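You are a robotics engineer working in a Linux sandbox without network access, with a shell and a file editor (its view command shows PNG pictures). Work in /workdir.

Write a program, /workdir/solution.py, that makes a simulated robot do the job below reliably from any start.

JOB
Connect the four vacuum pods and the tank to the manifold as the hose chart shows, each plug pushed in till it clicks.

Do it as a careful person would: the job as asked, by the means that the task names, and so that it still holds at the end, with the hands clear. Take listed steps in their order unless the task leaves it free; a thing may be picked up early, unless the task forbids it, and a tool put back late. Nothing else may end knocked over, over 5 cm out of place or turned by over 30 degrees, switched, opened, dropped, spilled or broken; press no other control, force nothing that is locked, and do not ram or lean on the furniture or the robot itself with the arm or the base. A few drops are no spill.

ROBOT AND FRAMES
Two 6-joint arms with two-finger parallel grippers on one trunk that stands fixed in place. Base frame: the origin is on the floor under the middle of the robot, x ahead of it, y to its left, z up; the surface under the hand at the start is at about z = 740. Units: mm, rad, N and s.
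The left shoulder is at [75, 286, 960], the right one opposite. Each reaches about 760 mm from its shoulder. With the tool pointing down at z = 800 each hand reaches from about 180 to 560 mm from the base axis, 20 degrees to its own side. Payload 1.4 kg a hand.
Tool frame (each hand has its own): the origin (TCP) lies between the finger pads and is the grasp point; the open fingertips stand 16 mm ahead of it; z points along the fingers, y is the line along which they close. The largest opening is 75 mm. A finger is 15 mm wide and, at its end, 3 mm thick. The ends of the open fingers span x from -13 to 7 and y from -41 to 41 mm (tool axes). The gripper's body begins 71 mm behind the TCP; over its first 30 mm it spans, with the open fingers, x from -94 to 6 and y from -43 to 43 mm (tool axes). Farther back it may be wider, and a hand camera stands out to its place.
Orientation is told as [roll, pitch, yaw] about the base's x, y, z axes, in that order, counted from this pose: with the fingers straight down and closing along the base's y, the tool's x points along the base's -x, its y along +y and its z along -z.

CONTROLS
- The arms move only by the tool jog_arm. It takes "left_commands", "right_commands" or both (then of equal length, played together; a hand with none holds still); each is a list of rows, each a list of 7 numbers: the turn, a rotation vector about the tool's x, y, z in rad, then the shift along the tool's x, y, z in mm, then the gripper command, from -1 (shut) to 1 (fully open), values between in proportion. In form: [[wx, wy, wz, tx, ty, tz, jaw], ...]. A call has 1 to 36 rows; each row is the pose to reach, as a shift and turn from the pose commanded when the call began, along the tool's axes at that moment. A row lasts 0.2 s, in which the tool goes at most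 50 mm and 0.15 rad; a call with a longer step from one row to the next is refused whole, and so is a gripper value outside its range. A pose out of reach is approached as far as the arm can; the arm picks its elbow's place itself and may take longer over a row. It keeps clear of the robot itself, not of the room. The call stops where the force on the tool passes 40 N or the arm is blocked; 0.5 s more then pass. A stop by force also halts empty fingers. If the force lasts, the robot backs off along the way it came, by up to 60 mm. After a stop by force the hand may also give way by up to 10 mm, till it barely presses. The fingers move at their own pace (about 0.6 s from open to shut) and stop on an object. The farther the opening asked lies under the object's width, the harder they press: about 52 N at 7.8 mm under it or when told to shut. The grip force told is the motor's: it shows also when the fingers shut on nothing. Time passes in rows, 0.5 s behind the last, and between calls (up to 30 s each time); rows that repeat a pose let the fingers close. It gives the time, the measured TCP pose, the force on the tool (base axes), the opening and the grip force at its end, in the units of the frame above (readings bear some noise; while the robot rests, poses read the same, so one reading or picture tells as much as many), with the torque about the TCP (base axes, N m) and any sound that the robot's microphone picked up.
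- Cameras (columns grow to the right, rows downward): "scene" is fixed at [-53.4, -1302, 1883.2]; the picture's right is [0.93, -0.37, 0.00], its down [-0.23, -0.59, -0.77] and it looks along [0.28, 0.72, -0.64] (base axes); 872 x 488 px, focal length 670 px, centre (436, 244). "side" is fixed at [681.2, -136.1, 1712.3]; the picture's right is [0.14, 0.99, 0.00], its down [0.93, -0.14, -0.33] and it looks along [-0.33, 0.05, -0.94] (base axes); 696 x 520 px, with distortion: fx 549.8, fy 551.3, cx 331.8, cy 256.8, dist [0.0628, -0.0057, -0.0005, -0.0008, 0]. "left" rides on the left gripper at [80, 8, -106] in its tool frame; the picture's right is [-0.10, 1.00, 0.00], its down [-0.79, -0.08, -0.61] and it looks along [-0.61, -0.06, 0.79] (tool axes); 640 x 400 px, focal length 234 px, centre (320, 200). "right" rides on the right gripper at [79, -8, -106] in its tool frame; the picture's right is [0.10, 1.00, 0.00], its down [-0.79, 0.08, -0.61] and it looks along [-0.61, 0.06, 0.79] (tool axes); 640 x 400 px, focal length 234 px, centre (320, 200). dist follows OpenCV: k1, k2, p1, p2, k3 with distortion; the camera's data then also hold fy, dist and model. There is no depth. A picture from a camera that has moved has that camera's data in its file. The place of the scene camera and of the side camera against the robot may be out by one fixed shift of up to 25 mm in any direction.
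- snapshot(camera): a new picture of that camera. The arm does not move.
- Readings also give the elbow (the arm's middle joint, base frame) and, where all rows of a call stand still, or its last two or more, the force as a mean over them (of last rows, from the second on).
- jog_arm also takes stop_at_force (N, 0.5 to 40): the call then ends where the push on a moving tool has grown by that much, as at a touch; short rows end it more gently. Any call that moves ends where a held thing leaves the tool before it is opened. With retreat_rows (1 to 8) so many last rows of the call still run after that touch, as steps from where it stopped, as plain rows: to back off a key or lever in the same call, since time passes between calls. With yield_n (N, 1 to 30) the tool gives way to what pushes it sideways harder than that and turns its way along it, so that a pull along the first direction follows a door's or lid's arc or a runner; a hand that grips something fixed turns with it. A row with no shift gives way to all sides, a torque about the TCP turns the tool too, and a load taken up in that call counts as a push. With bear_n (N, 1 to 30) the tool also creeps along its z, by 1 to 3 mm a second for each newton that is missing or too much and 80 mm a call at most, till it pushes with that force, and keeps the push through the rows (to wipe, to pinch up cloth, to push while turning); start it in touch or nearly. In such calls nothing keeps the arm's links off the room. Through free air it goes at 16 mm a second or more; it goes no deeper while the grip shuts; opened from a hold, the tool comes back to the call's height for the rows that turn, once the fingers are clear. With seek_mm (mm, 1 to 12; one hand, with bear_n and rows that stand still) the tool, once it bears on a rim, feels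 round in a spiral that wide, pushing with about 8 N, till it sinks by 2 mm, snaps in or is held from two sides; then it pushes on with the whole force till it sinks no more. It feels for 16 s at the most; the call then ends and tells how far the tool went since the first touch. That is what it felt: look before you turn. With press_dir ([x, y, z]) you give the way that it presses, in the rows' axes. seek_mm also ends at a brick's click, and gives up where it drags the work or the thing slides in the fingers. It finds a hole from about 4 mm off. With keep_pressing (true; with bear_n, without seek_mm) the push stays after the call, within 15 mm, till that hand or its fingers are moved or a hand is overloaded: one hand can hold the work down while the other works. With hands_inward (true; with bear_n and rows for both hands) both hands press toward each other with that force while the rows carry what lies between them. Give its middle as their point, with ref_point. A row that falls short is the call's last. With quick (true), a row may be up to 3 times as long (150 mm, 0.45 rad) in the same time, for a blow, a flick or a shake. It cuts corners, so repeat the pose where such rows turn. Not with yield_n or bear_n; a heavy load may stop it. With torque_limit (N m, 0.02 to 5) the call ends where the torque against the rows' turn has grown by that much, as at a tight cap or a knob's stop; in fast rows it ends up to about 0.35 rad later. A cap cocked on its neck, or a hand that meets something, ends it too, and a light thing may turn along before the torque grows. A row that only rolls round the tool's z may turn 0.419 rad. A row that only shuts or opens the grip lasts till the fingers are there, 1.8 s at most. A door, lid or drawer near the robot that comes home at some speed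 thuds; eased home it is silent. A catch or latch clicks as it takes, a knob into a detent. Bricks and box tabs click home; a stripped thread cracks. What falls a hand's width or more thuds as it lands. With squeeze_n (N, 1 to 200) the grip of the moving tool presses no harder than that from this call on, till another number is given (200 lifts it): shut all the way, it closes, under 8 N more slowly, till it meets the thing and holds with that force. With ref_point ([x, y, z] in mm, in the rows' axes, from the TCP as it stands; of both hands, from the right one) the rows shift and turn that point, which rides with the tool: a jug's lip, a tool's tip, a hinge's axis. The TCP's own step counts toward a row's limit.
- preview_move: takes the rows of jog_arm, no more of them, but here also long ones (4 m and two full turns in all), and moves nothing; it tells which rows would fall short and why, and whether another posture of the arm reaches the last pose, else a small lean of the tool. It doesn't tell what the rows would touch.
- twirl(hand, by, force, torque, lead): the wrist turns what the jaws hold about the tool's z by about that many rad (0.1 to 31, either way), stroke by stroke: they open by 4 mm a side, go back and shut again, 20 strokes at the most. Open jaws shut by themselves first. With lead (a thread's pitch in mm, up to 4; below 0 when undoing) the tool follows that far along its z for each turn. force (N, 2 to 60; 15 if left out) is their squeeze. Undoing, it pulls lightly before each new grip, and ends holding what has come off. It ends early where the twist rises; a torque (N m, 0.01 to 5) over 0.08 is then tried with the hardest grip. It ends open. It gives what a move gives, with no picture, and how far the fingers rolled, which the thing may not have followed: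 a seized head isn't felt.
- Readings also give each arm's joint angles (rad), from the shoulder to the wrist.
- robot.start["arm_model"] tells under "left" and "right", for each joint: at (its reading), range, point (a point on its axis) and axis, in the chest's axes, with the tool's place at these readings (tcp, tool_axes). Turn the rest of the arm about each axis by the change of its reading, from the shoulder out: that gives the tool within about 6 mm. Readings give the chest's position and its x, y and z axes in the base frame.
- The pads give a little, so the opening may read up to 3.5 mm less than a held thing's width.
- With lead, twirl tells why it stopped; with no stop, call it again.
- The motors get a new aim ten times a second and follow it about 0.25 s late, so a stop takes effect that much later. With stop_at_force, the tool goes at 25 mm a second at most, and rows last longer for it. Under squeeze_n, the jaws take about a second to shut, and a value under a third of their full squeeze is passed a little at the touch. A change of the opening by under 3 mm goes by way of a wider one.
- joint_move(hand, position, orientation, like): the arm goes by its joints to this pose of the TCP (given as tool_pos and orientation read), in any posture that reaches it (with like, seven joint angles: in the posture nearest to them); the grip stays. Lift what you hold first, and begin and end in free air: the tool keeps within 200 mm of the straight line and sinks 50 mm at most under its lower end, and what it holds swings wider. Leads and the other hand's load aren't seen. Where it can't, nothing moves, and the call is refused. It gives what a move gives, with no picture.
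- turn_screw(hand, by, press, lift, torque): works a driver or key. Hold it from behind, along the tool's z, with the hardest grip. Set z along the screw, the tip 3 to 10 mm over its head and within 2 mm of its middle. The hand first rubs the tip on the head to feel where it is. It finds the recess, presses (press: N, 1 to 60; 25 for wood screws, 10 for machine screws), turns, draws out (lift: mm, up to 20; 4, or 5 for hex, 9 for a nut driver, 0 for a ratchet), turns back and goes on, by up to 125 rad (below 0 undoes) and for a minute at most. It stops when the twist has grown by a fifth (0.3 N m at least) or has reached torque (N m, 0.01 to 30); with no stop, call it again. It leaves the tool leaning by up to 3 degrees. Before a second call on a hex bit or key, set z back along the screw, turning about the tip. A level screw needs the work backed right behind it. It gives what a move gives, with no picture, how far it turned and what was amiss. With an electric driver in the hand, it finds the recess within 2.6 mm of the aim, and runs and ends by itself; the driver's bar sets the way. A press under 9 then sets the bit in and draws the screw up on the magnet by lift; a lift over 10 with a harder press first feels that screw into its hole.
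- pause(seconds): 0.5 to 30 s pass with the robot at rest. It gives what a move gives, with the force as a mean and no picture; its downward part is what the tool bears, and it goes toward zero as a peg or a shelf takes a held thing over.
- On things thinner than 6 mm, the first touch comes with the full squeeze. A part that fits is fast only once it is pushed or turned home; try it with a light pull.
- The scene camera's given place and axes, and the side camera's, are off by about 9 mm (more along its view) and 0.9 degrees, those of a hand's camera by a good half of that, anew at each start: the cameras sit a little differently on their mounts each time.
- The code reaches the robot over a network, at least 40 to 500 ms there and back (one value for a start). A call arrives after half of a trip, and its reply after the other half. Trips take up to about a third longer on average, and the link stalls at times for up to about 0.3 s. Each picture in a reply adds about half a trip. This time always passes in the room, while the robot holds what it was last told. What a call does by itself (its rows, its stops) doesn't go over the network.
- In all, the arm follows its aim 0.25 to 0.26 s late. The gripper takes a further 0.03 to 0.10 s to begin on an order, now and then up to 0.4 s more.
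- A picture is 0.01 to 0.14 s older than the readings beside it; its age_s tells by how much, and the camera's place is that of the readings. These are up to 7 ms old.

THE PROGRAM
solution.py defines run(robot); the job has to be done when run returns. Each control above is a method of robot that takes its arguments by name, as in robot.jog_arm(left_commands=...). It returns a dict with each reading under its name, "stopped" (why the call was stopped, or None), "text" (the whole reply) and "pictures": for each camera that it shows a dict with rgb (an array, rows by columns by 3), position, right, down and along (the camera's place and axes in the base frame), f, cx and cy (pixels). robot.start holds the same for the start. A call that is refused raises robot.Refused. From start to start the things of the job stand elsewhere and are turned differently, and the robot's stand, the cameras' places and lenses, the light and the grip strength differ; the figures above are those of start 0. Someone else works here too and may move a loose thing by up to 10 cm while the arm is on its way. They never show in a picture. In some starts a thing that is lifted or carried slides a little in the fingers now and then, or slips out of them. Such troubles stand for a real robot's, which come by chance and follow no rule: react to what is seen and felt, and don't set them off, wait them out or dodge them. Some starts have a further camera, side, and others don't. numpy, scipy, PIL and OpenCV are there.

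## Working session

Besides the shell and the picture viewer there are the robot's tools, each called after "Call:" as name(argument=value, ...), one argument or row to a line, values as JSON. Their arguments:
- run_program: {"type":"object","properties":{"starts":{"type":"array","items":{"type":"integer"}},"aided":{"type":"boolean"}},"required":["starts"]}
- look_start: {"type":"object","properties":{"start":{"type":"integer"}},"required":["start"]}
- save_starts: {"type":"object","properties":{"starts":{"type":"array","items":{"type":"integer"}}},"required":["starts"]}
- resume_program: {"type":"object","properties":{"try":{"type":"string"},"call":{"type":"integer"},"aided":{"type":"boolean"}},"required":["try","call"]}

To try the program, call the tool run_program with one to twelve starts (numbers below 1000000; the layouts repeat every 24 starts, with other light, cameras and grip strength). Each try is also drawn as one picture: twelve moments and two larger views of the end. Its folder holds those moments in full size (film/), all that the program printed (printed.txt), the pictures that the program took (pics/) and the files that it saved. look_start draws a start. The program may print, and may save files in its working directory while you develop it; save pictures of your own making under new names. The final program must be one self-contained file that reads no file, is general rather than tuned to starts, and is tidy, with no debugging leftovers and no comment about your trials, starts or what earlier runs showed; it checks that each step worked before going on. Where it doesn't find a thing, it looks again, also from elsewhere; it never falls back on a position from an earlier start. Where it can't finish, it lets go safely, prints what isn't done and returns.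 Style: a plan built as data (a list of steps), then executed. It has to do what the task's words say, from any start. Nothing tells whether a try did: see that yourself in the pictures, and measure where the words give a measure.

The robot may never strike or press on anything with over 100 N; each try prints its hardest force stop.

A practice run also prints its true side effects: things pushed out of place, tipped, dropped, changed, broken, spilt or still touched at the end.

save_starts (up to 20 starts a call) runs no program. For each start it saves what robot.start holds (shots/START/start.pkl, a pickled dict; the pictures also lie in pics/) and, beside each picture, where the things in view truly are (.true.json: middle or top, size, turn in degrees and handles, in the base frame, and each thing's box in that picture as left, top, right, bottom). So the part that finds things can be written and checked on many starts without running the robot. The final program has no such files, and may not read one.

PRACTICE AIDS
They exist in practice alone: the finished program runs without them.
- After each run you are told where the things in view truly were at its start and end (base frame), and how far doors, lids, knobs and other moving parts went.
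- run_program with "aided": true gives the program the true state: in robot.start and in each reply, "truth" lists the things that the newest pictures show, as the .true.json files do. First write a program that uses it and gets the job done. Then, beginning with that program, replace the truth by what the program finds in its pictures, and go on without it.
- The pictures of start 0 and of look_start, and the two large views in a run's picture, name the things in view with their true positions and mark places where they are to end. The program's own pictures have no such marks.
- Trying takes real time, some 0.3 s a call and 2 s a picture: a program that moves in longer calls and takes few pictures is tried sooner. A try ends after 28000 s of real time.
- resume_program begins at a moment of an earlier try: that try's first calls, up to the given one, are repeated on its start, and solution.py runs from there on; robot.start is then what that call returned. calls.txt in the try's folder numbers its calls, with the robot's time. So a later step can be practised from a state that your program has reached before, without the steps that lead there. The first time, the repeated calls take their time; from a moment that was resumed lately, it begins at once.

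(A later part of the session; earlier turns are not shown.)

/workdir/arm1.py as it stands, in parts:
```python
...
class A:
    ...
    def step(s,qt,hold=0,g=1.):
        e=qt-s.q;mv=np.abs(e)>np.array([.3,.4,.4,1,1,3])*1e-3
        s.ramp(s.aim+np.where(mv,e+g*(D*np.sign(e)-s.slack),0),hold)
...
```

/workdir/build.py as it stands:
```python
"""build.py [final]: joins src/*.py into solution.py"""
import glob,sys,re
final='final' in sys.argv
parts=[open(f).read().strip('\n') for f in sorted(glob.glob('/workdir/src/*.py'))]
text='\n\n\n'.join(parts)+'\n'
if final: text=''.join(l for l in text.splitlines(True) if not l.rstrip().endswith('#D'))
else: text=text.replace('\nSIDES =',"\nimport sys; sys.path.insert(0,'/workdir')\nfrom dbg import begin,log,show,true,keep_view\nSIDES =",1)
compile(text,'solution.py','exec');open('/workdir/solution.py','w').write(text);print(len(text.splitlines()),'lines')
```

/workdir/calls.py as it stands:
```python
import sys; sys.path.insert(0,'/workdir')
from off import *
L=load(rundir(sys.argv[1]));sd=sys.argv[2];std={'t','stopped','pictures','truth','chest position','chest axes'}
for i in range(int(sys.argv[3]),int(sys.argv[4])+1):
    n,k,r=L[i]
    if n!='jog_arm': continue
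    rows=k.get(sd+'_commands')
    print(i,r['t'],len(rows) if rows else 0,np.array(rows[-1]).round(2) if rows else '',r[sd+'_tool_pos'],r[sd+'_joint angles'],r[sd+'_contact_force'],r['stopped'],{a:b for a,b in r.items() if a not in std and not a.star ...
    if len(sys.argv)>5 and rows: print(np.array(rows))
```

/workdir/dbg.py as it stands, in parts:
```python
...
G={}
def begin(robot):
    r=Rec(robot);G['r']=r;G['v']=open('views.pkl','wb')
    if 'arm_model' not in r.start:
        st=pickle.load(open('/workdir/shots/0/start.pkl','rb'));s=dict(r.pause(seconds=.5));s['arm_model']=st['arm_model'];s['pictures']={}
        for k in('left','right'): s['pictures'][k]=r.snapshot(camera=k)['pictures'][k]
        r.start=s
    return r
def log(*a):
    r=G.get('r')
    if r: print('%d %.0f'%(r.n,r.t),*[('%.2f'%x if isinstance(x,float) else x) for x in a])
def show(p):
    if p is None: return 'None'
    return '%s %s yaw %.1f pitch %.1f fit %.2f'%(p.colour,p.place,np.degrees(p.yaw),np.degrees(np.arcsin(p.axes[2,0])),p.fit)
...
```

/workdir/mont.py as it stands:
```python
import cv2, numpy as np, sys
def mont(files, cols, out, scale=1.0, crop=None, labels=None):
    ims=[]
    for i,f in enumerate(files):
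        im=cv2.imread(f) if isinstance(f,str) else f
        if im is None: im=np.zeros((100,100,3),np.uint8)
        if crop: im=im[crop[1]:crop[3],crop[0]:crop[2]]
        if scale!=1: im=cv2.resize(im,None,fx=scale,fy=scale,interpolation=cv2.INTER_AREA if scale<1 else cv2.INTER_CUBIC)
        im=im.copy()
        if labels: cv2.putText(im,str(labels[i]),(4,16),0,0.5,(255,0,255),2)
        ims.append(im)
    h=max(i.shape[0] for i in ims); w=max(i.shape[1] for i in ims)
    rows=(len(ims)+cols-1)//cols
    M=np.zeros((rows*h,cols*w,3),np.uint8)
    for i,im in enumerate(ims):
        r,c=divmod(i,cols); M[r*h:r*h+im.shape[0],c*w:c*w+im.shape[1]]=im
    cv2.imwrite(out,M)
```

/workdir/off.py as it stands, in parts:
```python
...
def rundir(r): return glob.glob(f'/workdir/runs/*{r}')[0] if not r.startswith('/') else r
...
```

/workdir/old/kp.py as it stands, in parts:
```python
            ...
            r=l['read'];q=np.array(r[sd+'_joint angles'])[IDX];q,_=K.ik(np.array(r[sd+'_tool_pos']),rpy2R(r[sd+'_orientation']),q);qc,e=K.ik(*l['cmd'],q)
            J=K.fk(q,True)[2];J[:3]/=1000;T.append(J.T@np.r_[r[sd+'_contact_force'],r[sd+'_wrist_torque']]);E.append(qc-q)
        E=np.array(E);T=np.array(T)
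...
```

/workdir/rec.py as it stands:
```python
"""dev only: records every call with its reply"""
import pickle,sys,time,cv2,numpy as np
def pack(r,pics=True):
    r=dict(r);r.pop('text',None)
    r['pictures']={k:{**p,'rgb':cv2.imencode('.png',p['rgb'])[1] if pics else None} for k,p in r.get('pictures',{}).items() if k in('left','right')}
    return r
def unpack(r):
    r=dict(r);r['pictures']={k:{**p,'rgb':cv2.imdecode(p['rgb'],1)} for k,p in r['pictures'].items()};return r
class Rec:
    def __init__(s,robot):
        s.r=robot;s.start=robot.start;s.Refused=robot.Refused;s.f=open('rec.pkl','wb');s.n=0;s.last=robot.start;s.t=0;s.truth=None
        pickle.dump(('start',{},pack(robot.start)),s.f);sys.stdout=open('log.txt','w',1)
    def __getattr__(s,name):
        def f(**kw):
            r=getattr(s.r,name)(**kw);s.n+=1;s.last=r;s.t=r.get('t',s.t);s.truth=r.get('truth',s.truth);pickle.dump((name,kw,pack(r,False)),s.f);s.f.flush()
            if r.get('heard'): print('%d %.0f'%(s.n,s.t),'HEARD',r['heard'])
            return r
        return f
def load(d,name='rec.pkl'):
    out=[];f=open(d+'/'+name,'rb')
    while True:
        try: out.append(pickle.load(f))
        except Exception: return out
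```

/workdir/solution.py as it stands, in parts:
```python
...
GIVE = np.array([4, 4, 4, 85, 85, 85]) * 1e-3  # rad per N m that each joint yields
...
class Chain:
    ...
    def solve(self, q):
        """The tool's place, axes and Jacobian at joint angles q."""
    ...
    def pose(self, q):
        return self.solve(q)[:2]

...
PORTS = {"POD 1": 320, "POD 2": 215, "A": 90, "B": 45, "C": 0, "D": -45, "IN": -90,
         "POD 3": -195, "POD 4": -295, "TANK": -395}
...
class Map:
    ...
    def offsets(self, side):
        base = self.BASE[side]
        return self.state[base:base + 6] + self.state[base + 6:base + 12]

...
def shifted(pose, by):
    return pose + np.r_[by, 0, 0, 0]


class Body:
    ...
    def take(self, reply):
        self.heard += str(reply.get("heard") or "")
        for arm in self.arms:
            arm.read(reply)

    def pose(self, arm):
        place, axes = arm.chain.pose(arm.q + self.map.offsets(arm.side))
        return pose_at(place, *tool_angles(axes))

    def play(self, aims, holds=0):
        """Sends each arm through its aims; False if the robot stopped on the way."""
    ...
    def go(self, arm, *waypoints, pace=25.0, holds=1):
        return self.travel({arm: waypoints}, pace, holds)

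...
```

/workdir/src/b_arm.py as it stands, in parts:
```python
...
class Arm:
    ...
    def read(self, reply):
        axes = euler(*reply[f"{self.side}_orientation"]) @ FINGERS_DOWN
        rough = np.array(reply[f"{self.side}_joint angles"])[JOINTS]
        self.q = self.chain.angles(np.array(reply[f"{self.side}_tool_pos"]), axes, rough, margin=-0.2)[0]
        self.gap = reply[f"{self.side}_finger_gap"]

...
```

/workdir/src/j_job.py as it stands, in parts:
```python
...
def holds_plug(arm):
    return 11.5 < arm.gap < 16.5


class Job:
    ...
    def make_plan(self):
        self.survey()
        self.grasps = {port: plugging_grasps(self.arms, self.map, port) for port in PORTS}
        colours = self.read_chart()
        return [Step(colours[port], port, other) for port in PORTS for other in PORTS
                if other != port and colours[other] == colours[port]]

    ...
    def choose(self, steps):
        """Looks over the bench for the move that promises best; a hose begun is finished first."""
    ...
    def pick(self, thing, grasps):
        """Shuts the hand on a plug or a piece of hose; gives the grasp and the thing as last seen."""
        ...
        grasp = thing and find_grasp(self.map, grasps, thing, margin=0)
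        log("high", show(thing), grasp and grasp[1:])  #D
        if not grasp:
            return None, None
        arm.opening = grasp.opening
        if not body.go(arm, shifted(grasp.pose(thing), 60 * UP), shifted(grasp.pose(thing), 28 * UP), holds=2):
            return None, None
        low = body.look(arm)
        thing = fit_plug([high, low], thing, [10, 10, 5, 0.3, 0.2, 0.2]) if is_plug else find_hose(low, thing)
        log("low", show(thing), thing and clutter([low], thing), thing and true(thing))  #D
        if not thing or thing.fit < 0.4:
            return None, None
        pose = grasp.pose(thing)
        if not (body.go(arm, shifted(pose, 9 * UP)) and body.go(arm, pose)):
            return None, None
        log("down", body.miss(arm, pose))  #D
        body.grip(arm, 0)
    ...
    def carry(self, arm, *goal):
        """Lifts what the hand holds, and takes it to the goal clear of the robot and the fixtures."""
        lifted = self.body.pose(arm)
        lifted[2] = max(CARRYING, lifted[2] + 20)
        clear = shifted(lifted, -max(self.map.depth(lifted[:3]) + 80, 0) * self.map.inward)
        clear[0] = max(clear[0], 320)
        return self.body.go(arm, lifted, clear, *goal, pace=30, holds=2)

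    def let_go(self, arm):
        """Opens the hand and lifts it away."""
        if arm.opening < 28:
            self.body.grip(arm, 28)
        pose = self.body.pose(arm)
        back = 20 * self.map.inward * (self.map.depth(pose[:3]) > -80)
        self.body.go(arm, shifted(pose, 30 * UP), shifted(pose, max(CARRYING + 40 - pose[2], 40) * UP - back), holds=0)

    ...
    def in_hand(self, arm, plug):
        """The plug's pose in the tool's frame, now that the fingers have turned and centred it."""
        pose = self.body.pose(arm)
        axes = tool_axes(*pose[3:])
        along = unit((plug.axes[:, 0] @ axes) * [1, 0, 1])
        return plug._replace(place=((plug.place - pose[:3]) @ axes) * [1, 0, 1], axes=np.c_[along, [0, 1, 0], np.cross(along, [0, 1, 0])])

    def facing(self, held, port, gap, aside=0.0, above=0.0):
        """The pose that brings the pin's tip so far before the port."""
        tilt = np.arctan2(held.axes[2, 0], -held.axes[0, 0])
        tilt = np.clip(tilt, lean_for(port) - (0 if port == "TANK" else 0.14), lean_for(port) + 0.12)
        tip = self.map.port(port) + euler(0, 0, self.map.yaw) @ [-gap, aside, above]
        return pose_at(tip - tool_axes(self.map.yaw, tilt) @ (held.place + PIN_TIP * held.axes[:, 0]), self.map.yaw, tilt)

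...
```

```bash
cd /workdir && python sm.py 018; grep -n "" runs/018_start3/log.txt | sed -n 1,75p | cut -c1-190
```

```text
== 018_start0
15@23 green POD 4 R low(p-24.5 f0.89) g14.3 |26! -1 -1 -6 t97 STOPb |38 -1 -2 -11 t98 STOPb |52 -4 -2 -11 t98 STOPb |64 -3 -2 -14 t98 STOPb |77 -5 1 -17 t98 MISS MISS MISS |94! -18 -6 -22 t82 STOPb => False
112@132 red A R low(p1.2 f0.81) g14.1 |123! 0 3 1 t80 STOPF |135 0 3 6 t80 STOPb |149 1 2 4 t80 STOPb |165 0 2 1 t80 STOPb |179 0 5 3 t80 STOPF |191 1 0 5 t80 STOPF => False
206@240 green POD 4 R low(p-25.5 f0.95) g14.1 |217! -4 -2 -2 t97 STOPb |230 -10 -3 -9 t97 STOPb |243 -10 -2 -7 t97 MISS MISS |259 -23 -2 -20 t97 MISS MISS MISS MISS |277 -22 -1 -19 t85 STOPb |293 -36 -5 -21 t75 STOPF MISS MISS => False
 306 354 END ['POD 1', 'POD 2', 'A', 'B', 'C', 'D', 'IN', 'POD 3', 'POD 4', 'TANK'] 3
== 018_start1
15@22 green POD 4 R low(p-21.6 f0.75) STOPF g14.0 |26! -10 -1 16 t97 STOPb |38! -9 -1 17 t97 STOPb |50! -9 -1 18 t97 STOPb |63! -8 -2 14 t97 STOPb |75! -7 2 17 t97 STOPb |87! -7 -3 15 t97 MISS MISS => False
108@140 black TANK R low(p0.1 f0.61) g14.2 MISS |120! 1 0 -1 t89 MISS |136! 0 0 -1 t94 STOPr MISS |153! 1 1 1 t94 STOPb |165! 1 0 -1 t94 STOPr MISS |180! 0 0 0 t93 STOPr MISS |195! 1 0 -1 t94 SNAP29 POP => True
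212@276 black IN R MISS low(p12.7 f0.77) g14.4 |223 1 1 0 t89 SNAP16 => True
235@312 blue POD 2 L low(p-0.1 f0.78) g14.4 |246 -2 -1 -2 t83 STOPb |257 -1 -1 1 t90 STOPb |271 -1 -1 -1 t83 STOPb |282 -1 -1 1 t83 STOPb |293 -1 1 2 t83 STOPb |304 -1 -3 2 t88 => False
 MISS 323 424 END ['POD 1', 'POD 2', 'A', 'B', 'C', 'D', 'POD 3', 'POD 4'] 4
== 018_start2
15@26 blue POD 2 L low(p-24.1 f0.97) g14.2 |26! -9 2 -7 t98 STOPb |40 -4 3 7 t98 STOPb |53! -12 3 11 t98 STOPb |66! -14 3 -3 t98 STOPb |80 -38 16 -23 t90 MISS MISS |99 -50 24 -19 t112 STOPb => False
117@163 red POD 3 R low(p1.7 f0.80) g13.9 |128 -1 3 -2 t89 STOPb |139 2 0 1 t90 SNAP16 => True
152@216 red A L low(p-24.2 f0.97) g14.2 |163! -10 0 -3 t98 MISS |179 -20 -1 -10 t98 MISS MISS |197 -20 1 -7 t92 MISS |214 -23 1 -18 t84 STOPF |228 -22 2 -6 t93 STOPb |243 -29 -2 -12 t98 => False
 264 370 END ['POD 1', 'POD 2', 'A', 'B', 'C', 'D', 'IN', 'POD 4', 'TANK'] 3
== 018_start3
15@25 red A R low(p2.3 f0.81) g13.9 |26 0 2 2 t90 |41 -1 3 3 t90 |57 -1 0 1 t90 STOPF |70 0 0 1 t90 STOPF MISS MISS |86 -1 3 0 t90 |102 0 0 1 t90 => False
121@171 green POD 4 R low(p0.1 f0.69) g14.2 |132 0 1 2 t88 STOPb |143 -4 0 3 t79 STOPb |153 -3 0 6 t79 |168 -4 0 1 t79 STOPb |178 -4 2 4 t79 |194 -4 -2 4 t79 STOPb => False
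209@295 blue D R low(p-1.0 f0.73) g14.0 |220 1 0 1 t90 SNAP32 POP => True
 MISS 238 340 END ['POD 1', 'POD 2', 'A', 'B', 'C', 'IN', 'POD 3', 'POD 4', 'TANK'] 3
== 018_start4
15@22 red A R low(p1.3 f0.80) g14.3 |26 -1 0 1 t90 SNAP23 => True
40@60 red POD 3 R low(p-2.1 f0.79) g14.4 |51 -1 1 8 t94 STOPb |62! -1 1 9 t94 MISS |78! -1 0 10 t94 STOPb |89! -1 -1 7 t94 STOPb |100! -1 2 7 t94 STOPb |111! -1 -3 8 t94 STOPb => False
126@171 red POD 3 R low(p-5.9 f0.79) g14.3 |137 -1 2 6 t90 STOPb |148! -1 -1 6 t89 STOPb |159! -1 0 7 t89 STOPb |170! 0 0 3 t90 STOPb |181! -1 3 5 t89 STOPb |192! -1 -3 5 t88 STOPb => False
207@274 red POD 3 R low(p-5.1 f0.77) g14.2 |218 -1 1 8 t91 MISS |234! -1 1 6 t90 MISS |249! -1 1 8 t90 STOPb |261! -1 1 5 t90 MISS |276! -1 2 6 t90 STOPb |287! -1 -3 6 t90 STOPb => False
 302 396 END ['POD 1', 'POD 2', 'B', 'C', 'D', 'IN', 'POD 3', 'POD 4', 'TANK'] 4
== 018_start5
15@22 red POD 3 R low(p4.2 f0.82) g14.2 |26 0 2 0 t88 MISS |43 1 0 1 t89 STOPb |57 0 2 1 t88 MISS |73 -1 2 -2 t88 STOPb |84! -1 6 1 t88 STOPb |95 0 0 2 t88 STOPb => False
111@128 blue POD 2 L low(p0.6 f0.77) g13.8 |122 0 -2 1 t89 STOPb |133 0 -2 1 t89 STOPb |144 0 0 2 t89 STOPb |155 1 0 1 t89 STOPb |166 0 0 1 t89 STOPb |177 -1 -4 0 t89 STOPb => False
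194@220 red POD 3 R low(p-5.9 f0.83) g14.2 |205! 0 1 3 t90 SNAP23 => True
219@249 red A L low(p-25.0 f0.98) g13.8 |230! -4 0 -4 t97 STOPb |244! -4 0 -5 t97 STOPb |257! -6 0 6 t97 STOPb |269! -6 -1 -3 t98 STOPb |283 -8 0 -6 t97 STOPb |297 -14 -3 -17 t98 MISS MISS MISS => False
 MISS 316 352 END ['POD 1', 'POD 2', 'A', 'B', 'C', 'D', 'IN', 'POD 4', 'TANK'] 4
1:9 10 survey [421.6  25.9   0.0] [16, 15]
2:12 15 chart [('ybrygbkrgk', 52), ('bygybrkrgk', 1), ('bygrbykrgk', 1)]
3:15 25 seen red (317 -327 -87 1.00) (289 197 94 1.00); yellow (297 -391 -77 0.84); green (368 -308 -91 1.00) (390 216 90 1.00); blue (396 -101 -79 1.00) (336 425 95 0.76); black (341 -107 -
4:15 25 moves [('B', 3.0, ''), ('TANK', 4.5, ''), ('IN', 12.5, ''), ('POD 3', 1.6, ''), ('POD 2', 4.2, ''), ('POD 4', 2.5, ''), ('C', 5.7, ''), ('D', 2.1, ''), ('A', 0.0, '')]
5:15 25 MOVE red A right Plug red [288.9 197.4 747.5] yaw 93.6 pitch 2.2 fit 1.00 
6:17 32 high red [290.5 207.3 748.0] yaw 92.5 pitch 1.3 fit 0.83 (0.6108652381980153, 0, 0, False)
7:19 35 low red [292.2 202.2 752.6] yaw 92.8 pitch 2.3 fit 0.81 0.12 TRUE 292 196 747 t90
8:21 38 down [-0.4 -0.5  1.0]
9:22 40 gap 13.90
10:24 45 aside ['POD 2', 'A', 'B', 'C', 'D', 'IN', 'POD 1'] [421.7 116.4 771.0] red [ 4.4 -0.0 10.5] yaw -180.0 pitch 32.6 fit 0.81 -> red [ 5.5 -0.2  9.7] yaw 180.0 pitch 34.0 fit 0.19
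11:26 47 slit True 7 [421.7 116.5 771.0] red [ 5.0 -0.1 10.3] yaw 180.0 pitch 33.9 fit 0.19 REL -44 -3 -3 t89
12:27 50 near 18 [0.3 0.6 0.6] REL -21 2 3 t90
13:28 51 near 5 [ 0.3 -0.8  0.9] REL -7 0 4 t90
14:29 52 near -4 [-1.3  0.5 -0.3] REL 0 2 2 t90
15:30 53 push 4 [ 4.3 -1.8 -0.9]  REL 0 0 1 t90
16:31 55 push 10 [ 8.6 -2.0 -0.1]  REL 3 0 1 t90
17:32 56 push 16 [12.0 -2.7  0.4]  REL 4 0 1 t90
18:33 57 push 20 [14.3 -2.9  1.2]  REL 5 0 1 t90
19:34 58 push 23 [15.7 -3.5  1.8]  REL 5 0 1 t90
20:35 59 push 26 [16.7 -3.9  2.0]  REL 5 0 1 t90
21:36 60 push 29 [18.0 -4.3  2.3]  REL 5 0 1 t91
22:37 61 push 32 [19.0 -4.7  2.9]  REL 5 0 1 t91
23:41 67 slit True 7 [421.7 116.5 771.0] red [ 5.3 -0.1 10.0] yaw 180.0 pitch 33.9 fit 0.20 REL -47 -6 -1 t89
24:42 69 near 18 [-0.8  0.3  2.0] REL -21 2 4 t89
25:43 70 near 5 [-0.0  0.1 -0.0] REL -8 2 2 t90
26:44 71 near -4 [-1.3  0.4  0.6] REL -1 3 3 t90
27:45 73 push 4 [ 4.9 -2.3 -0.4]  REL 1 0 1 t90
28:46 74 push 10 [ 8.8 -2.7  0.1]  REL 3 0 1 t90
29:47 75 push 16 [12.5 -2.8  0.7]  REL 5 0 1 t90
30:48 76 push 20 [14.2 -3.4  1.3]  REL 5 0 1 t90
31:49 77 push 23 [15.1 -3.6  1.6]  REL 5 0 1 t90
32:50 78 push 26 [16.8 -4.3  2.2]  REL 5 0 1 t91
33:51 79 push 29 [17.9 -4.8  2.4]  REL 5 0 1 t91
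34:52 80 push 32 [19.0 -5.3  2.8]  REL 5 0 1 t91
35:57 87 slit True 7 [421.7 116.5 771.0] red [5.8 0.0 9.3] yaw 180.0 pitch 34.2 fit 0.20 REL -44 -3 0 t90
36:58 89 near 18 [-0.8  1.2  1.6] REL -20 2 5 t90
37:59 91 near 5 [ 1.9 -1.0 -0.1] REL -4 -1 3 t90
38:60 92 near -4 [-2.8 -1.3 -1.8] REL -1 0 1 t90
39:61 93 push 4 [ 3.4 -1.7 -1.2]  REL 1 0 1 t90
40:62 94 push 10 [ 7.2 -1.9 -0.3]  REL 2 0 1 t90
41:63 96 push 16 [11.1 -2.5  0.4]  REL 4 0 1 t90
42:64 96 push 20 [13.1 -2.8  0.5]  REL 5 0 1 t90
43:65 98 push 23 [14.5 -3.2  1.2]  REL 5 0 1 t91
44:66 99 push 26 [15.7 -4.0  1.6]  REL 5 0 1 t91
45:67 100 STOPPED stopped in row 1 (right hand): the force on the tool passed its limit at 40 N (the readings are from after the stop); the commanded pose is now the measured one [array([407
46:67 100 push 29 [ 9.3 -2.2 -1.3]  REL 5 0 1 t91
47:70 104 slit True 7 [421.7 116.5 771.0] red [6.4 0.1 8.4] yaw 180.0 pitch 34.5 fit 0.21 REL -44 -6 -2 t90
48:71 106 near 18 [-0.9 -0.7  1.3] REL -20 1 1 t90
49:74 110 near 5 [-0.2  1.1 -0.5] REL -5 2 -1 t90
50:75 111 near -4 [-2.6 -2.3  1.3] REL 0 0 1 t90
51:76 112 push 4 [ 4.3 -2.2  1.8]  REL 2 0 1 t91
52:77 113 push 10 [ 8.1 -3.0  2.3]  REL 4 0 1 t91
53:78 114 push 16 [12.5 -3.6  3.2]  REL 6 0 1 t91
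54:79 116 push 20 [13.8 -4.4  3.8]  REL 6 0 1 t91
55:80 117 push 23 [14.9 -4.2  4.0]  REL 6 0 1 t91
56:81 118 push 26 [16.0 -4.7  4.3]  REL 6 0 1 t91
57:82 119 STOPPED stopped in row 1 (right hand): the force on the tool passed its limit at 40 N (the readings are from after the stop); the commanded pose is now the measured one [array([408
58:82 119 push 29 [ 9.6 -3.2  2.1]  REL 6 0 1 t91
59:83 121 MISS [('right', array([378.4, 116.2, 779.6,   0.0,   0.6,   0.0]), array([22.6,  1.9,  1.9]))]
60:83 121 resync right [ 20.6 -11.9  -2.5  74.7 -40.4   6.3]
61:84 123 MISS [('right', array([357.4, 112.1, 779.6,   0.0,   0.6,   0.0]), array([-13.6,  -5.7,  -0.8]))]
62:86 124 slit True 7 [421.7 116.5 771.0] red [6.6 0.1 8.3] yaw 180.0 pitch 34.7 fit 0.20 REL -46 -1 0 t90
63:87 127 near 18 [ 1.1 -0.9  1.5] REL -16 1 2 t91
64:88 128 near 5 [ 1.2  0.4 -0.3] REL -4 3 0 t91
65:89 129 near -4 [-3.9 -0.2 -0.9] REL -1 3 0 t90
66:90 130 push 4 [ 1.5 -1.3 -0.8]  REL 0 2 -1 t90
67:91 132 push 10 [ 4.2 -2.2 -0.7]  REL 0 1 -1 t90
68:92 133 push 16 [10.0 -4.4  1.8]  REL 4 0 1 t91
69:93 134 push 20 [12.3 -4.6  2.3]  REL 5 0 1 t91
70:94 135 push 23 [13.5 -5.1  2.5]  REL 5 0 1 t91
71:95 136 push 26 [14.4 -5.3  2.8]  REL 5 0 1 t91
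72:96 137 push 29 [15.8 -6.1  3.4]  REL 6 0 1 t91
73:97 138 push 32 [16.9 -5.9  3.6]  REL 6 0 1 t91
74:102 145 slit True 7 [421.7 116.5 771.0] red [6.6 0.1 8.3] yaw 180.0 pitch 34.7 fit 0.21 REL -42 -4 -3 t90
75:103 148 near 18 [ 1.4 -0.6  2.3] REL -16 -3 3 t91
```

```bash
cd /workdir && cat > pf.py <<'E'
"""pf.py run side a b: forces in pushes"""
import sys
from off import *
np.set_printoptions(precision=1,floatmode='fixed')
L=load(rundir(sys.argv[1].replace('/','_start')));sd=sys.argv[2]
for i in range(int(sys.argv[3]),int(sys.argv[4])+1):
    n,k,r=L[i]
    if n!='jog_arm': continue
    T=[t for t in r.get('truth',[]) if 'plug' in t['name']];p=np.array(r[sd+'_tool_pos'])
    t=min(T,key=lambda t:np.linalg.norm(np.array(t['centre'])-p)) if T else {}
    print(i,p,(np.array(r[sd+'_orientation'])*57.3),'F',np.array(r[sd+'_contact_force']),'T',r[sd+'_wrist_torque'],t.get('centre'),t.get('tilt'),t.get('turn'),r.get('heard') or '',(r['stopped'] or '')[28:60])
E
python pf.py 018/3 right 59 68; echo; python pf.py 018/3 right 75 82; echo; python pf.py 018/4 right 28 37; echo; python pf.py 018/2 right 141 148; echo;  python pf.py 018/5 left 157 165; echo; python pf.py 018/3 right 222 235; python - <<'E'
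from rec import load
L=load('/workdir/runs/018_start3');print([t for t in L[60][2]['truth'] if 'plug' in t['name']][0])
E
```

```text
59 [395.8 115.3 786.1] [ -1.1 -35.5   0.0] F [-7.4 -9.2  2.0] T [0.03, -0.09, -0.03] [394.0, 114.0, 774.0] 90 None  
60 [400.1 115.0 784.3] [ -1.3 -34.7   0.7] F [-5.6 -8.6  0.4] T [0.02, -0.06, -0.07] [397.0, 115.0, 772.0] 90 None  
61 [402.3 114.6 784.9] [ -0.9 -35.2   0.3] F [-4.2 -1.5 -0.6] T [-0.07, 0.07, -0.04] [399.0, 115.0, 772.0] 90 None  
62 [406.1 114.4 785.9] [ -0.8 -35.4  -0.1] F [-9.8 -3.0 -4.6] T [-0.09, 0.2, -0.03] [400.0, 115.0, 772.0] 90 None  
63 [409.9 113.8 786.6] [ -0.5 -36.1  -0.6] F [-9.9  3.2 -4.5] T [-0.07, 0.31, 0.0] [402.0, 115.0, 772.0] 90 None  
64 [411.9 113.5 786.7] [ -0.3 -36.3  -1.0] F [-21.7  -7.4  -5.5] T [-0.14, 0.09, -0.05] [403.0, 115.0, 772.0] 90 None  
65 [413.3 113.1 787.4] [ -0.3 -36.7  -1.1] F [-15.5   5.8  -5.0] T [0.03, -0.02, -0.06] [403.0, 115.0, 772.0] 91 None  
66 [414.5 112.3 787.8] [ -0.1 -37.0  -1.3] F [-17.0  13.1  -4.3] T [-0.23, 0.0, -0.12] [403.0, 115.0, 772.0] 91 None  
67 [408.1 114.1 784.9] [ -0.5 -36.0  -0.4] F [-7.4 -1.3 -1.1] T [-0.28, -0.4, -0.06] [403.0, 115.0, 772.0] 91 None  ): the force on the tool passed 
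68 [388.5 117.3 788.6] [  0.3 -37.3  -1.3] F [ 5.2  8.4 -2.6] T [0.0, -0.04, 0.03] [388.0, 115.0, 775.0] 92 None  

75 [400.4 114.8 783.7] [ -1.1 -35.6   0.7] F [1.8 7.9 3.6] T [-0.03, -0.09, -0.07] [398.0, 115.0, 772.0] 90 None  
76 [403.3 114.9 784.2] [ -1.1 -35.8   0.4] F [-10.2 -10.9   0.5] T [0.08, 0.0, -0.04] [400.0, 115.0, 772.0] 91 None  
77 [407.0 114.1 784.7] [ -0.7 -36.4  -0.2] F [-11.0  -3.3   0.3] T [-0.01, 0.17, 0.0] [402.0, 115.0, 772.0] 91 None  
78 [411.4 113.5 785.7] [ -0.3 -37.0  -0.8] F [-13.8   2.5  -1.6] T [0.05, -0.29, -0.13] [404.0, 115.0, 772.0] 91 None  
79 [412.7 112.7 786.3] [ -0.2 -37.4  -0.9] F [-11.0  12.6  -0.2] T [-0.25, -0.03, -0.15] [404.0, 115.0, 772.0] 91 None  
80 [413.8 112.9 786.5] [ -0.2 -37.5  -1.1] F [-30.3 -16.3  -3.9] T [0.38, -0.39, -0.09] [404.0, 115.0, 772.0] 91 None  
81 [414.9 112.4 786.8] [ -0.1 -37.6  -1.3] F [-32.0 -11.8  -3.0] T [0.27, -0.26, -0.17] [404.0, 115.0, 772.0] 91 None  
82 [408.5 113.9 784.5] [ -0.4 -36.6  -0.5] F [-8.0 -2.5 -1.1] T [-0.25, -0.45, -0.09] [404.0, 115.0, 772.0] 91 None  ): the force on the tool passed 

28 [438.5  15.7 783.8] [ -2.8 -35.8   1.1] F [-5.4 -5.9  2.1] T [0.05, -0.1, -0.07] [440.0, 15.0, 774.0] 90 None  
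29 [446.2  15.5 782.2] [ -3.0 -35.8   1.0] F [-5.5 -5.3  1.8] T [0.07, -0.06, -0.05] [447.0, 15.0, 772.0] 90 None  
30 [449.1  14.8 782.9] [ -2.7 -36.1   0.8] F [-6.5 -2.6  0.2] T [-0.11, 0.05, -0.04] [449.0, 15.0, 772.0] 90 None  
31 [451.7  14.9 783.8] [ -2.4 -36.7   0.3] F [-9.3 -2.5 -4.3] T [-0.08, 0.29, 0.0] [450.0, 15.0, 772.0] 90 None  
32 [455.0  14.7 784.6] [ -2.0 -37.5  -0.4] F [-15.2  -4.5  -2.8] T [0.01, 0.4, 0.02] [452.0, 15.0, 772.0] 91 None  
33 [456.7  14.6 785.5] [ -1.8 -37.8  -0.7] F [-17.5  -4.5  -4.7] T [-0.08, 0.48, 0.02] [453.0, 15.0, 772.0] 91 None  
34 [461.3  14.8 786.1] [ -1.2 -38.5  -1.4] F [-21.3  -5.7  -8.4] T [0.06, 0.4, 0.01] [457.0, 15.0, 772.0] 91 None snap 
35 [454.0  17.0 782.5] [ -2.2 -36.7   0.4] F [ 0.2 -2.1 -0.6] T [0.08, -0.12, -0.02] [457.0, 15.0, 772.0] 91 None  
36 [451.9  15.6 781.4] [ -2.8 -36.2   0.8] F [-3.2 -4.7  0.4] T [0.07, -0.09, -0.06] [457.0, 15.0, 772.0] 91 None  
37 [433.6  18.3 883.3] [ -1.9 -36.4   0.4] F [ 0.1  0.1 -3.3] T [0.06, -0.03, 0.07] [457.0, 15.0, 772.0] 91 None  

141 [ 495.6 -122.8  775.4] [ -3.8 -31.3   5.6] F [-7.0 -3.3  1.7] T [-0.01, -0.13, -0.1] [495.0, -117.0, 773.0] 90 None  
142 [ 493.5 -123.7  773.1] [ -4.4 -30.9   6.1] F [-3.0 -1.0  2.6] T [0.05, 0.09, -0.04] [493.0, -118.0, 770.0] 90 None  
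143 [ 500.3 -125.8  774.5] [ -4.7 -30.6   6.2] F [-10.5  -3.3   5.7] T [0.07, -0.2, -0.11] [500.0, -120.0, 772.0] 90 None  
144 [ 502.9 -126.2  775.4] [ -4.8 -30.7   6.2] F [-14.4  -4.0   4.5] T [-0.01, -0.08, -0.13] [501.0, -120.0, 772.0] 89 None  
145 [ 505.7 -126.2  776.5] [ -4.5 -31.3   5.9] F [-8.0  1.4  2.0] T [-0.09, 0.18, -0.14] [502.0, -120.0, 772.0] 90 None  
146 [ 510.6 -125.5  777.4] [ -4.1 -32.3   5.6] F [-18.0  -4.4  -3.4] T [-0.08, 0.48, -0.06] [506.0, -120.0, 772.0] 90 None snap 
147 [ 506.0 -125.4  774.6] [ -4.5 -30.7   5.9] F [-10.6  -5.3   4.8] T [0.3, -0.58, -0.03] [505.0, -120.0, 772.0] 90 None  
148 [ 505.8 -124.3  774.5] [ -4.1 -30.7   5.9] F [-5.2 -1.5  3.4] T [-0.03, -0.02, -0.08] [505.0, -120.0, 772.0] 90 None  

157 [492.6 239.3 774.6] [ -1.6 -32.4   2.6] F [-6.7 -0.7  1.8] T [0.0, -0.12, 0.04] [491.0, 238.0, 770.0] 89 None  
158 [500.8 241.0 776.7] [ -1.5 -32.2   2.5] F [-8.8  0.5  5.7] T [-0.03, -0.2, 0.08] [499.0, 240.0, 772.0] 89 None  
159 [503.5 240.0 777.2] [ -1.4 -32.5   2.4] F [-11.3   2.5   8.0] T [-0.03, 0.04, 0.03] [501.0, 240.0, 772.0] 89 None  
160 [506.5 240.3 778.9] [ -1.5 -33.1   2.5] F [-17.7   2.6   1.4] T [-0.04, 0.08, 0.06] [502.0, 240.0, 772.0] 89 None  
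161 [508.9 240.7 780.2] [ -1.6 -33.6   2.7] F [-24.0   0.4  -2.0] T [0.04, 0.16, 0.13] [502.0, 240.0, 772.0] 89 None  
162 [509.9 240.0 781.1] [ -1.7 -33.9   2.8] F [-17.5   1.4  -3.5] T [-0.12, 0.1, 0.07] [502.0, 240.0, 772.0] 89 None  
163 [505.5 240.9 778.4] [ -1.4 -32.8   2.6] F [-2.8  0.3  0.7] T [0.17, -0.12, 0.04] [502.0, 240.0, 772.0] 89 None  : the arm was blocked (hand on s
164 [481.9 239.8 776.6] [ -1.8 -33.7   2.8] F [ 4.2 -0.3 -3.4] T [-0.01, 0.08, -0.02] [480.0, 241.0, 771.0] 91 None  
165 [457.1 243.7 774.4] [ -1.5 -32.8   2.7] F [ 5.9  0.2 -2.8] T [0.02, 0.08, -0.08] [455.0, 245.0, 769.0] 90 None  

222 [394.2 -18.4 782.5] [ -1.1 -36.3   0.2] F [-4.2 -4.9  1.8] T [0.05, -0.07, -0.1] [394.0, -19.0, 773.0] 90 None  
223 [393.4 -18.4 780.8] [ -1.0 -36.5   0.3] F [-1.1 -0.7  2.8] T [0.03, 0.08, -0.04] [394.0, -19.0, 771.0] 90 None  
224 [399.7 -20.4 781.7] [ -1.8 -36.0   0.8] F [-6.8 -5.2  5.0] T [0.04, -0.14, -0.1] [399.0, -20.0, 772.0] 90 None  
225 [402.1 -20.4 782.6] [ -1.5 -36.2   0.4] F [-9.3 -5.2  2.2] T [0.01, -0.04, -0.07] [400.0, -20.0, 772.0] 90 None  
226 [405.0 -20.3 783.2] [ -1.5 -36.6   0.2] F [-14.0  -9.3   0.5] T [0.24, 0.11, 0.0] [402.0, -20.0, 772.0] 90 None  
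227 [407.7 -20.6 784.4] [ -1.3 -37.0  -0.2] F [-17.9  -4.2  -3.6] T [-0.2, 0.28, -0.11] [402.0, -20.0, 772.0] 90 None  
228 [410.9 -20.1 784.8] [ -0.8 -37.6  -0.8] F [-16.8  -3.3  -4.3] T [-0.01, 0.41, -0.03] [405.0, -20.0, 772.0] 90 None  
229 [412.0 -20.5 785.5] [ -0.8 -37.8  -0.9] F [-18.8  -2.3  -5.8] T [0.01, 0.21, -0.12] [405.0, -20.0, 772.0] 90 None  
230 [412.9 -20.6 785.9] [ -0.7 -37.9  -1.1] F [-24.5  -5.1  -6.0] T [0.11, 0.13, -0.06] [405.0, -20.0, 772.0] 90 None  
231 [413.6 -20.7 786.3] [ -0.7 -38.1  -1.3] F [-25.6  -5.6  -6.4] T [0.1, 0.18, -0.1] [405.0, -20.0, 772.0] 90 None  
232 [408.0 -21.4 783.0] [ -1.1 -36.9  -0.4] F [-7.9  2.7 -2.6] T [-0.42, -0.38, -0.07] [405.0, -20.0, 772.0] 90 None snap 
233 [333.4 -51.9 761.1] [ -7.4 -18.0  10.6] F [5.1 1.7 5.4] T [0.06, -0.21, -0.13] [334.0, -53.0, 752.0] 73 None pop 
234 [330.4 -56.9 761.7] [ -8.6 -17.2  11.5] F [6.4 1.2 6.1] T [0.09, -0.11, -0.08] [336.0, -58.0, 753.0] 83 None  
235 [332.1 -54.3 877.6] [ -7.8 -12.5  11.6] F [ 0.2  1.8 -2.8] T [-0.01, -0.1, -0.09] [308.0, -105.0, 747.0] 90 None  
{'name': 'red hose plug', 'centre': [397.0, 115.0, 772.0], 'size': [15.0, 15.0, 46.0], 'yaw': -127.0, 'tilt': 90, 'foot_top_z': [764.0, 780.0]}
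```

```bash
cd /workdir && awk '$1>=222 && $1<=238' runs/018_start3/log.txt | cut -c1-220; python calls.py 018_start3 right 229 235 | cut -c1-400; python calls.py 018_start3 right 232 233 v | cut -c1-200;  awk '$1>=195 && $1<=212' runs/018_start1/log.txt | cut -c1-220; python pf.py 018/1 right 196 210
```

```text
223 320 near 5 [-0.2 -0.2 -0.5] REL -4 1 0 t90
224 322 near -4 [-2.9 -2.3  0.4] REL 1 0 1 t90
225 323 push 4 [ 3.5 -2.3  1.3]  REL 2 0 1 t90
226 324 push 10 [ 6.4 -2.2  1.9]  REL 4 0 1 t90
227 325 push 16 [ 9.1 -2.5  3.1]  REL 4 0 1 t90
228 326 push 20 [12.4 -2.1  3.5]  REL 7 0 1 t90
229 327 push 23 [13.5 -2.5  4.2]  REL 7 0 1 t90
230 328 push 26 [14.4 -2.6  4.6]  REL 7 0 1 t90
231 330 push 29 [15.1 -2.7  5.0]  REL 7 0 1 t90
232 331 HEARD snap
232 331 push 32 [ 9.4 -3.3  1.7] snap REL 7 0 1 t90
233 333 HEARD pop
234 334 resync right [  -6.5   18.2  -49.8 -249.1  131.2   89.3]
235 337 RESULT D True True
235 337 resync right [  17.1  -53.1   33.3 -126.3  110.2   72.9]
236 340 MISS [('right', array([ 270.0, -400.0, 1020.0,    0.0,    0.0,    0.0]), array([26.7, -8.7,  8.1])), ('left', array([ 270.0,  400.0, 1020.0,    0.0,    0.0,    0.0]), array([ 2.0, -0.4, -0.1]))]
238 340 END ['POD 1', 'POD 2', 'A', 'B', 'C', 'IN', 'POD 3', 'POD 4', 'TANK'] 3
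229 327.4 1 [ -0.00  -0.05   0.03 -12.03   3.06   2.09  -1.00] [412.0, -20.5, 785.5] [0.782, 0.63, 0.0, 1.89, 0.136, 2.035, 0.686] [-18.8, -2.3, -5.8] None {'stops so far': '6, the hardest at 40 N'}
230 328.4 1 [ -0.00  -0.04   0.03 -11.96   3.05   2.16  -1.00] [412.9, -20.6, 785.9] [0.78, 0.63, 0.0, 1.888, 0.134, 2.037, 0.688] [-24.5, -5.1, -6.0] None {'stops so far': '6, the hardest at 40 N'}
231 329.6 1 [ -0.00  -0.04   0.03 -11.88   3.03   2.22  -1.00] [413.6, -20.7, 786.3] [0.78, 0.63, 0.0, 1.888, 0.134, 2.04, 0.688] [-25.6, -5.6, -6.4] None {'stops so far': '6, the hardest at 40 N'}
232 331.1 1 [  0.00  -0.04   0.03 -11.79   3.02   2.28  -1.00] [408.0, -21.4, 783.0] [0.784, 0.632, 0.0, 1.892, 0.147, 2.026, 0.686] [-7.9, 2.7, -2.6] None {'heard': 'snap', 'stops so far': '6, the hardest at 40 N'}
233 333.2 6 [  0.03   0.49  -0.28 109.23 -51.41 -49.62  -1.00] [333.4, -51.9, 761.1] [0.799, 0.621, 0.0, 1.932, 0.403, 1.855, 0.607] [5.1, 1.7, 5.4] None {'heard': 'pop', 'stops so far': '6, the hardest at 40 N'}
234 334.5 1 [ 0.00  0.00  0.00  0.00  0.00  0.00 -0.25] [330.4, -56.9, 761.7] [0.798, 0.62, 0.0, 1.932, 0.426, 1.862, 0.597] [6.4, 1.2, 6.1] None {'stops so far': '6, the hardest at 40 N'}
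235 336.6 6 [  -0.01   -0.01    0.00  -48.01  -14.58 -113.91   -0.25] [332.1, -54.3, 877.6] [0.775, 0.456, 0.0, 1.66, 0.916, 1.803, 0.574] [0.2, 1.8, -2.8] None {'stops so far': '6, the hardest at 40 N'}
232 331.1 1 [  0.00  -0.04   0.03 -11.79   3.02   2.28  -1.00] [408.0, -21.4, 783.0] [0.784, 0.632, 0.0, 1.892, 0.147, 2.026, 0.686] [-7.9, 2.7, -2.6] None {'heard': 'snap', 'stops so far': '6, the ha
[[  0.00  -0.04   0.03 -11.79   3.02   2.28  -1.00]]
233 333.2 6 [  0.03   0.49  -0.28 109.23 -51.41 -49.62  -1.00] [333.4, -51.9, 761.1] [0.799, 0.621, 0.0, 1.932, 0.403, 1.855, 0.607] [5.1, 1.7, 5.4] None {'heard': 'pop', 'stops so far': '6, the harde
[[  0.00   0.07  -0.05  17.38  -5.59  -2.88  -1.00]
 [  0.00   0.14  -0.10  34.38 -11.98  -6.93  -1.00]
 [  0.01   0.21  -0.14  51.91 -19.17 -13.97  -1.00]
 [  0.01   0.29  -0.18  68.73 -27.12 -22.19  -1.00]
 [  0.02   0.41  -0.25  94.87 -41.85 -38.42  -1.00]
 [  0.03   0.49  -0.28 109.23 -51.41 -49.62  -1.00]]
195 255 slit False 2 [ 426.3 -416.0  771.0] black [11.9 -0.2  9.9] yaw 180.0 pitch 53.2 fit 0.16 REL -40 -1 3 t95
195 255 resync right [  2.4   9.5  -5.8 -64.1 -53.2  -2.8]
196 257 near 18 [ 0.7  0.1 -1.5] REL -14 -3 3 t95
198 259 near 5 [-1.3  0.2 -0.7] REL -3 -3 4 t95
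199 260 near -4 [-5.6  2.9 -4.8] REL 1 0 -1 t94
200 262 push 4 [ 0.1  1.9 -3.9]  REL 2 0 -1 t94
201 263 push 10 [ 3.1  3.1 -3.0]  REL 4 0 0 t94
202 264 push 16 [ 4.9  2.6 -1.7]  REL 4 0 0 t94
203 265 push 20 [ 6.1  3.1 -0.7]  REL 4 0 0 t94
204 266 push 23 [ 7.4  3.1 -0.6]  REL 5 0 0 t94
205 267 push 26 [10.0  3.2  0.5]  REL 7 0 0 t94
206 268 HEARD snap
206 268 push 29 [ 6.0  3.3 -3.6] snap REL 7 0 0 t94
207 270 HEARD pop
208 272 resync right [   2.7   13.4  -47.4 -231.5  -92.5  -32.0]
209 274 RESULT TANK True True
209 274 resync right [ -29.9 -106.0   73.3 -206.3 -109.3  -76.2]
210 276 MISS [('right', array([ 300.0, -200.0, 1000.0,    0.0,    0.0,    0.0]), array([12.8, -0.8, -2.4])), ('left', array([ 300.0,  200.0, 1000.0,    0.0,    0.0,    0.0]), array([ 1.0, -0.4, -1.4]))]
212 276 seen red (244 -195 -100 1.00) (372 309 77 0.87); green (373 102 54 1.00); blue (306 -287 -104 1.00) (312 228 96 1.00); black (380 -466 -62 0.87) (289 34 88 0.82)
212 276 moves [('POD 2', 2.1, ''), ('A', 4.1, ''), ('C', 3.0, ''), ('IN', -5.6, ''), ('D', 9.8, '')]
212 276 MOVE black IN right Plug black [ 380.4 -466.2  747.4] yaw -62.4 pitch -0.2 fit 0.87 
212 276 resync right [  29.3 -109.8  107.0  -65.9   26.5   10.9]
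196 [ 382.4 -422.0  782.4] [ -0.9 -48.1   2.0] F [-3.3  1.7  3.1] T [-0.05, -0.08, 0.0] [384.0, -423.0, 774.0] 95 None  
197 [ 395.0 -422.3  785.7] [ -1.1 -48.2   1.6] F [-3.4  0.6  0.1] T [-0.05, -0.1, 0.03] [397.0, -424.0, 777.0] 96 None  
198 [ 393.4 -421.9  783.1] [ -0.7 -47.7   1.2] F [-1.4 -1.1  3.2] T [0.02, -0.02, 0.04] [395.0, -423.0, 775.0] 95 None  
199 [ 398.0 -419.2  779.0] [  0.3 -46.6   0.5] F [-7.1  2.4  3.1] T [-0.05, -0.1, 0.04] [399.0, -420.0, 770.0] 94 None  
200 [ 399.7 -420.3  779.8] [  0.5 -46.8   0.4] F [-9.8  4.8  1.8] T [-0.09, -0.04, -0.03] [400.0, -420.0, 770.0] 94 None  
201 [ 402.7 -419.1  780.7] [  0.2 -47.1   1.0] F [-10.1  -0.3   1.5] T [0.11, 0.3, 0.05] [402.0, -420.0, 771.0] 94 None  
202 [ 404.6 -419.6  782.0] [ -0.1 -47.4   1.4] F [-17.7   4.4  -4.9] T [-0.11, 0.3, -0.04] [402.0, -420.0, 771.0] 94 None  
203 [ 405.8 -419.2  783.0] [ -0.2 -47.7   1.7] F [-14.7   2.2  -8.6] T [0.04, 0.43, 0.05] [402.0, -420.0, 771.0] 94 None  
204 [ 407.1 -419.2  783.1] [ -0.7 -47.9   2.1] F [-17.0   2.0  -6.0] T [0.08, 0.63, -0.09] [403.0, -420.0, 771.0] 94 None  
205 [ 409.7 -419.2  784.1] [ -1.2 -48.3   2.7] F [-21.3   2.9 -12.7] T [0.06, 0.52, 0.04] [405.0, -420.0, 771.0] 94 None  
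206 [ 405.6 -419.0  780.1] [ -0.6 -46.9   1.6] F [-5.0  1.6 -5.5] T [0.01, -0.08, -0.08] [405.0, -420.0, 771.0] 94 None snap 
207 [ 387.8 -416.7  772.3] [  1.9 -43.6  -3.8] F [ 4.8 -0.7 18.6] T [-0.11, -0.79, 0.06] [398.0, -419.0, 770.0] 93 None pop 
208 [ 351.8 -403.1  751.2] [  5.3 -33.9  -6.8] F [2.8 0.0 9.4] T [-0.26, -0.24, 0.08] [368.0, -411.0, 748.0] 90 None  
209 [ 331.0 -399.0  870.8] [  6.9 -25.1  -8.5] F [ 0.2  1.6 -3.4] T [-0.06, -0.06, -0.05] [379.0, -472.0, 748.0] 90 None  
210 [ 312.2 -205.6  996.0] [3.5 3.6 0.1] F [-5.0 -2.9 -2.5] T [-0.05, -0.06, 0.04] [245.0, -200.0, 747.0] 90 None  
```

```bash
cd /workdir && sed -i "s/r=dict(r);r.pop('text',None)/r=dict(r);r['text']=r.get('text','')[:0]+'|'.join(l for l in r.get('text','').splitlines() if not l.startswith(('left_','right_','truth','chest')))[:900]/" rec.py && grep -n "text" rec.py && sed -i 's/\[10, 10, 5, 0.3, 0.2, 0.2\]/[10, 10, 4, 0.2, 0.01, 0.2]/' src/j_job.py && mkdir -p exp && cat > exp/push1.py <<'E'

# ---- experiment
import pickle
def truth_plug(job, arm):
    r = job.body.robot; p = job.body.pose(arm)[:3]
    return min([t for t in r.truth if 'plug' in t['name']], key=lambda t: np.linalg.norm(np.array(t['centre']) - p))

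def rel(job, arm, port):
    import dbg
    t = truth_plug(job, arm); x, y = dbg.G['row']
    return np.array(t['centre']) - [x - 22, y + PORTS[port], 771.7], t['tilt']

def report(job, arm, port, tag, reply=None):
    r = reply or job.body.robot.last; s = arm.side
    w = np.r_[r[s + '_contact_force'], r[s + '_wrist_torque']]; J = arm.chain.solve(arm.q)[2]
    tau = -(w[:3] @ J[:3] / 1000 + w[3:] @ J[3:])
    d, t = rel(job, arm, port)
    log(tag, 'rel', d, t, 'pose', np.array(r[s + '_tool_pos']), np.array(r[s + '_orientation']) * 57.3, 'F', w[:3], 'T', w[3:] * 100, 'tau', tau, 'off', (arm.aim - arm.q) * 1000, r.get('heard') or '', (r['stopped'] or '')[:150])
    return tau

def resync(job, arm, port):
    r = job.body.robot.pause(seconds=.5); job.body.take(r)
    tau = report(job, arm, port, ' resync', r)
    arm.aim = arm.q + tau / [80, 80, 80, 10, 10, 10]; arm.slack = np.zeros(6)

def align(job, arm, port, gap, err=(0, 0)):
    body = job.body
    for _ in range(4):
        d, t = rel(job, arm, port); pose = body.pose(arm)
        miss = d - [-gap, *err]
        if abs(miss[0]) < 3 and np.abs(miss[1:]).max() < 1.1 and abs(t - 90) < 2: break
        goal = shifted(pose, -miss); goal[3] = job.map.yaw; goal[5] = 0
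        goal[4] = np.clip(goal[4] - np.radians(t - 90), 0.45, 0.78)
        body.go(arm, goal)

def builtin(job, arm, port, tag, n=15, **kw):
    body = job.body; axes = arm.chain.pose(arm.aim + body.map.offsets(arm.side))[1]
    try:
        r = body.robot.jog_arm(**{arm.side + '_commands': [[0, 0, 0, 0, 0, 0, -1]] * n}, press_dir=(job.map.inward @ axes).tolist(), **kw)
    except body.robot.Refused as e:
        log(tag, 'REFUSED', e); return
    body.take(r); report(job, arm, port, tag, r)
    log('   TEXT', [l for l in r['text'].splitlines() if not l.startswith(('left_', 'right_', 'truth', 'chest', 't:', 'stops so'))])
    resync(job, arm, port)

def steps(job, arm, port, tag, give, lever, forces=(8, 14, 18, 22, 26)):
    body = job.body; base = arm.aim; J = arm.chain.solve(arm.q)[2]
    w = np.r_[job.map.inward, np.cross(lever, job.map.inward) / 1000]
    per = give * (w[:3] @ J[:3] / 1000 + w[3:] @ J[3:])
    for f in forces:
        ok = body.play({arm: [base + f * per]})
        if not ok or 'snap' in body.heard: report(job, arm, port, f'{tag} {f}'); break
        r = body.robot.pause(seconds=.5); body.take(r); report(job, arm, port, f'{tag} {f}', r)
        if 'snap' in body.heard: break
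    resync(job, arm, port)

def wiggle(job, arm, port, tag, give, lever, top=24, side=5):
    body = job.body; base = arm.aim; J = arm.chain.solve(arm.q)[2]
    def per(f): return give * (f @ J[:3] / 1000 + np.cross(lever, f) / 1000 @ J[3:])
    aims = [base + per(f * job.map.inward) for f in (7, 14, 19)]
    aims += [base + per(top * job.map.inward + side * np.array([0, np.cos(a), np.sin(a)])) for a in np.arange(8) * np.pi / 3]
    aims += [base + per(f * job.map.inward) for f in (16, 10, 4)]
    body.play({arm: aims}); report(job, arm, port, tag)
    resync(job, arm, port)

def pull(job, arm, port):
    body = job.body; J = arm.chain.solve(arm.q)[2]; per = GIVE * (job.map.inward @ J[:3]) / 1000
    body.play({arm: [arm.q]}); base = arm.aim
    for f in (4, 8, 12, 16, 20):
        if rel(job, arm, port)[0][0] < 3: break
        body.play({arm: [base - f * per]})
    resync(job, arm, port)
    d, t = rel(job, arm, port)
    if d[0] > -10: body.go(arm, shifted(body.pose(arm), [-14 - d[0], 0, 0]))

def run(robot):
    robot = begin(robot); job = Job(robot); body = job.body
    plan = job.make_plan()
    for _ in range(3):
        move = job.choose(plan); arm = move.grasps[0].arm; job.tries[move.step] += 1
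        if move.spot: continue
        grasp, thing = job.pick(move.thing, move.grasps)
        if grasp: break
        job.let_go(arm)
    port = move.step.port; held = job.in_hand(arm, thing); log('EXP', port, arm.side, show(held))
    job.carry(arm, job.facing(held, port, 56, 0, 35)); body.go(arm, job.facing(held, port, 20))
    lever = np.array([20, 0, -10.4]); TRUE = 1 / np.array([80, 80, 80, 10, 10, 10]) + np.array([0, 0, 0, 8, 8, 8]) * 1e-3
    methods = [lambda: steps(job, arm, port, 'old', GIVE, np.zeros(3)),
               lambda: builtin(job, arm, port, 'bear+yield', 25, bear_n=22, yield_n=1),
               lambda: steps(job, arm, port, 'true', TRUE, lever),
               lambda: wiggle(job, arm, port, 'wiggle', np.array([8, 8, 8, 100, 100, 100]) * 1e-3, lever),
               lambda: builtin(job, arm, port, 'seek', 3, bear_n=22, seek_mm=3),
               lambda: builtin(job, arm, port, 'bear', 20, bear_n=22)]
    for m in methods:
        align(job, arm, port, 5)
        d, t = rel(job, arm, port); body.go(arm, shifted(body.pose(arm), [3 - d[0], 0, 0]))
        body.heard = ''; report(job, arm, port, 'START')
        m(); log('RESULT', body.heard, 'gap', arm.gap)
        pull(job, arm, port)
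        if not holds_plug(arm): break
E
python build.py && cat exp/push1.py >> solution.py
```

```text
4:    r=dict(r);r['text']=r.get('text','')[:0]+'|'.join(l for l in r.get('text','').splitlines() if not l.startswith(('left_','right_','truth','chest')))[:900]
1299 lines
```

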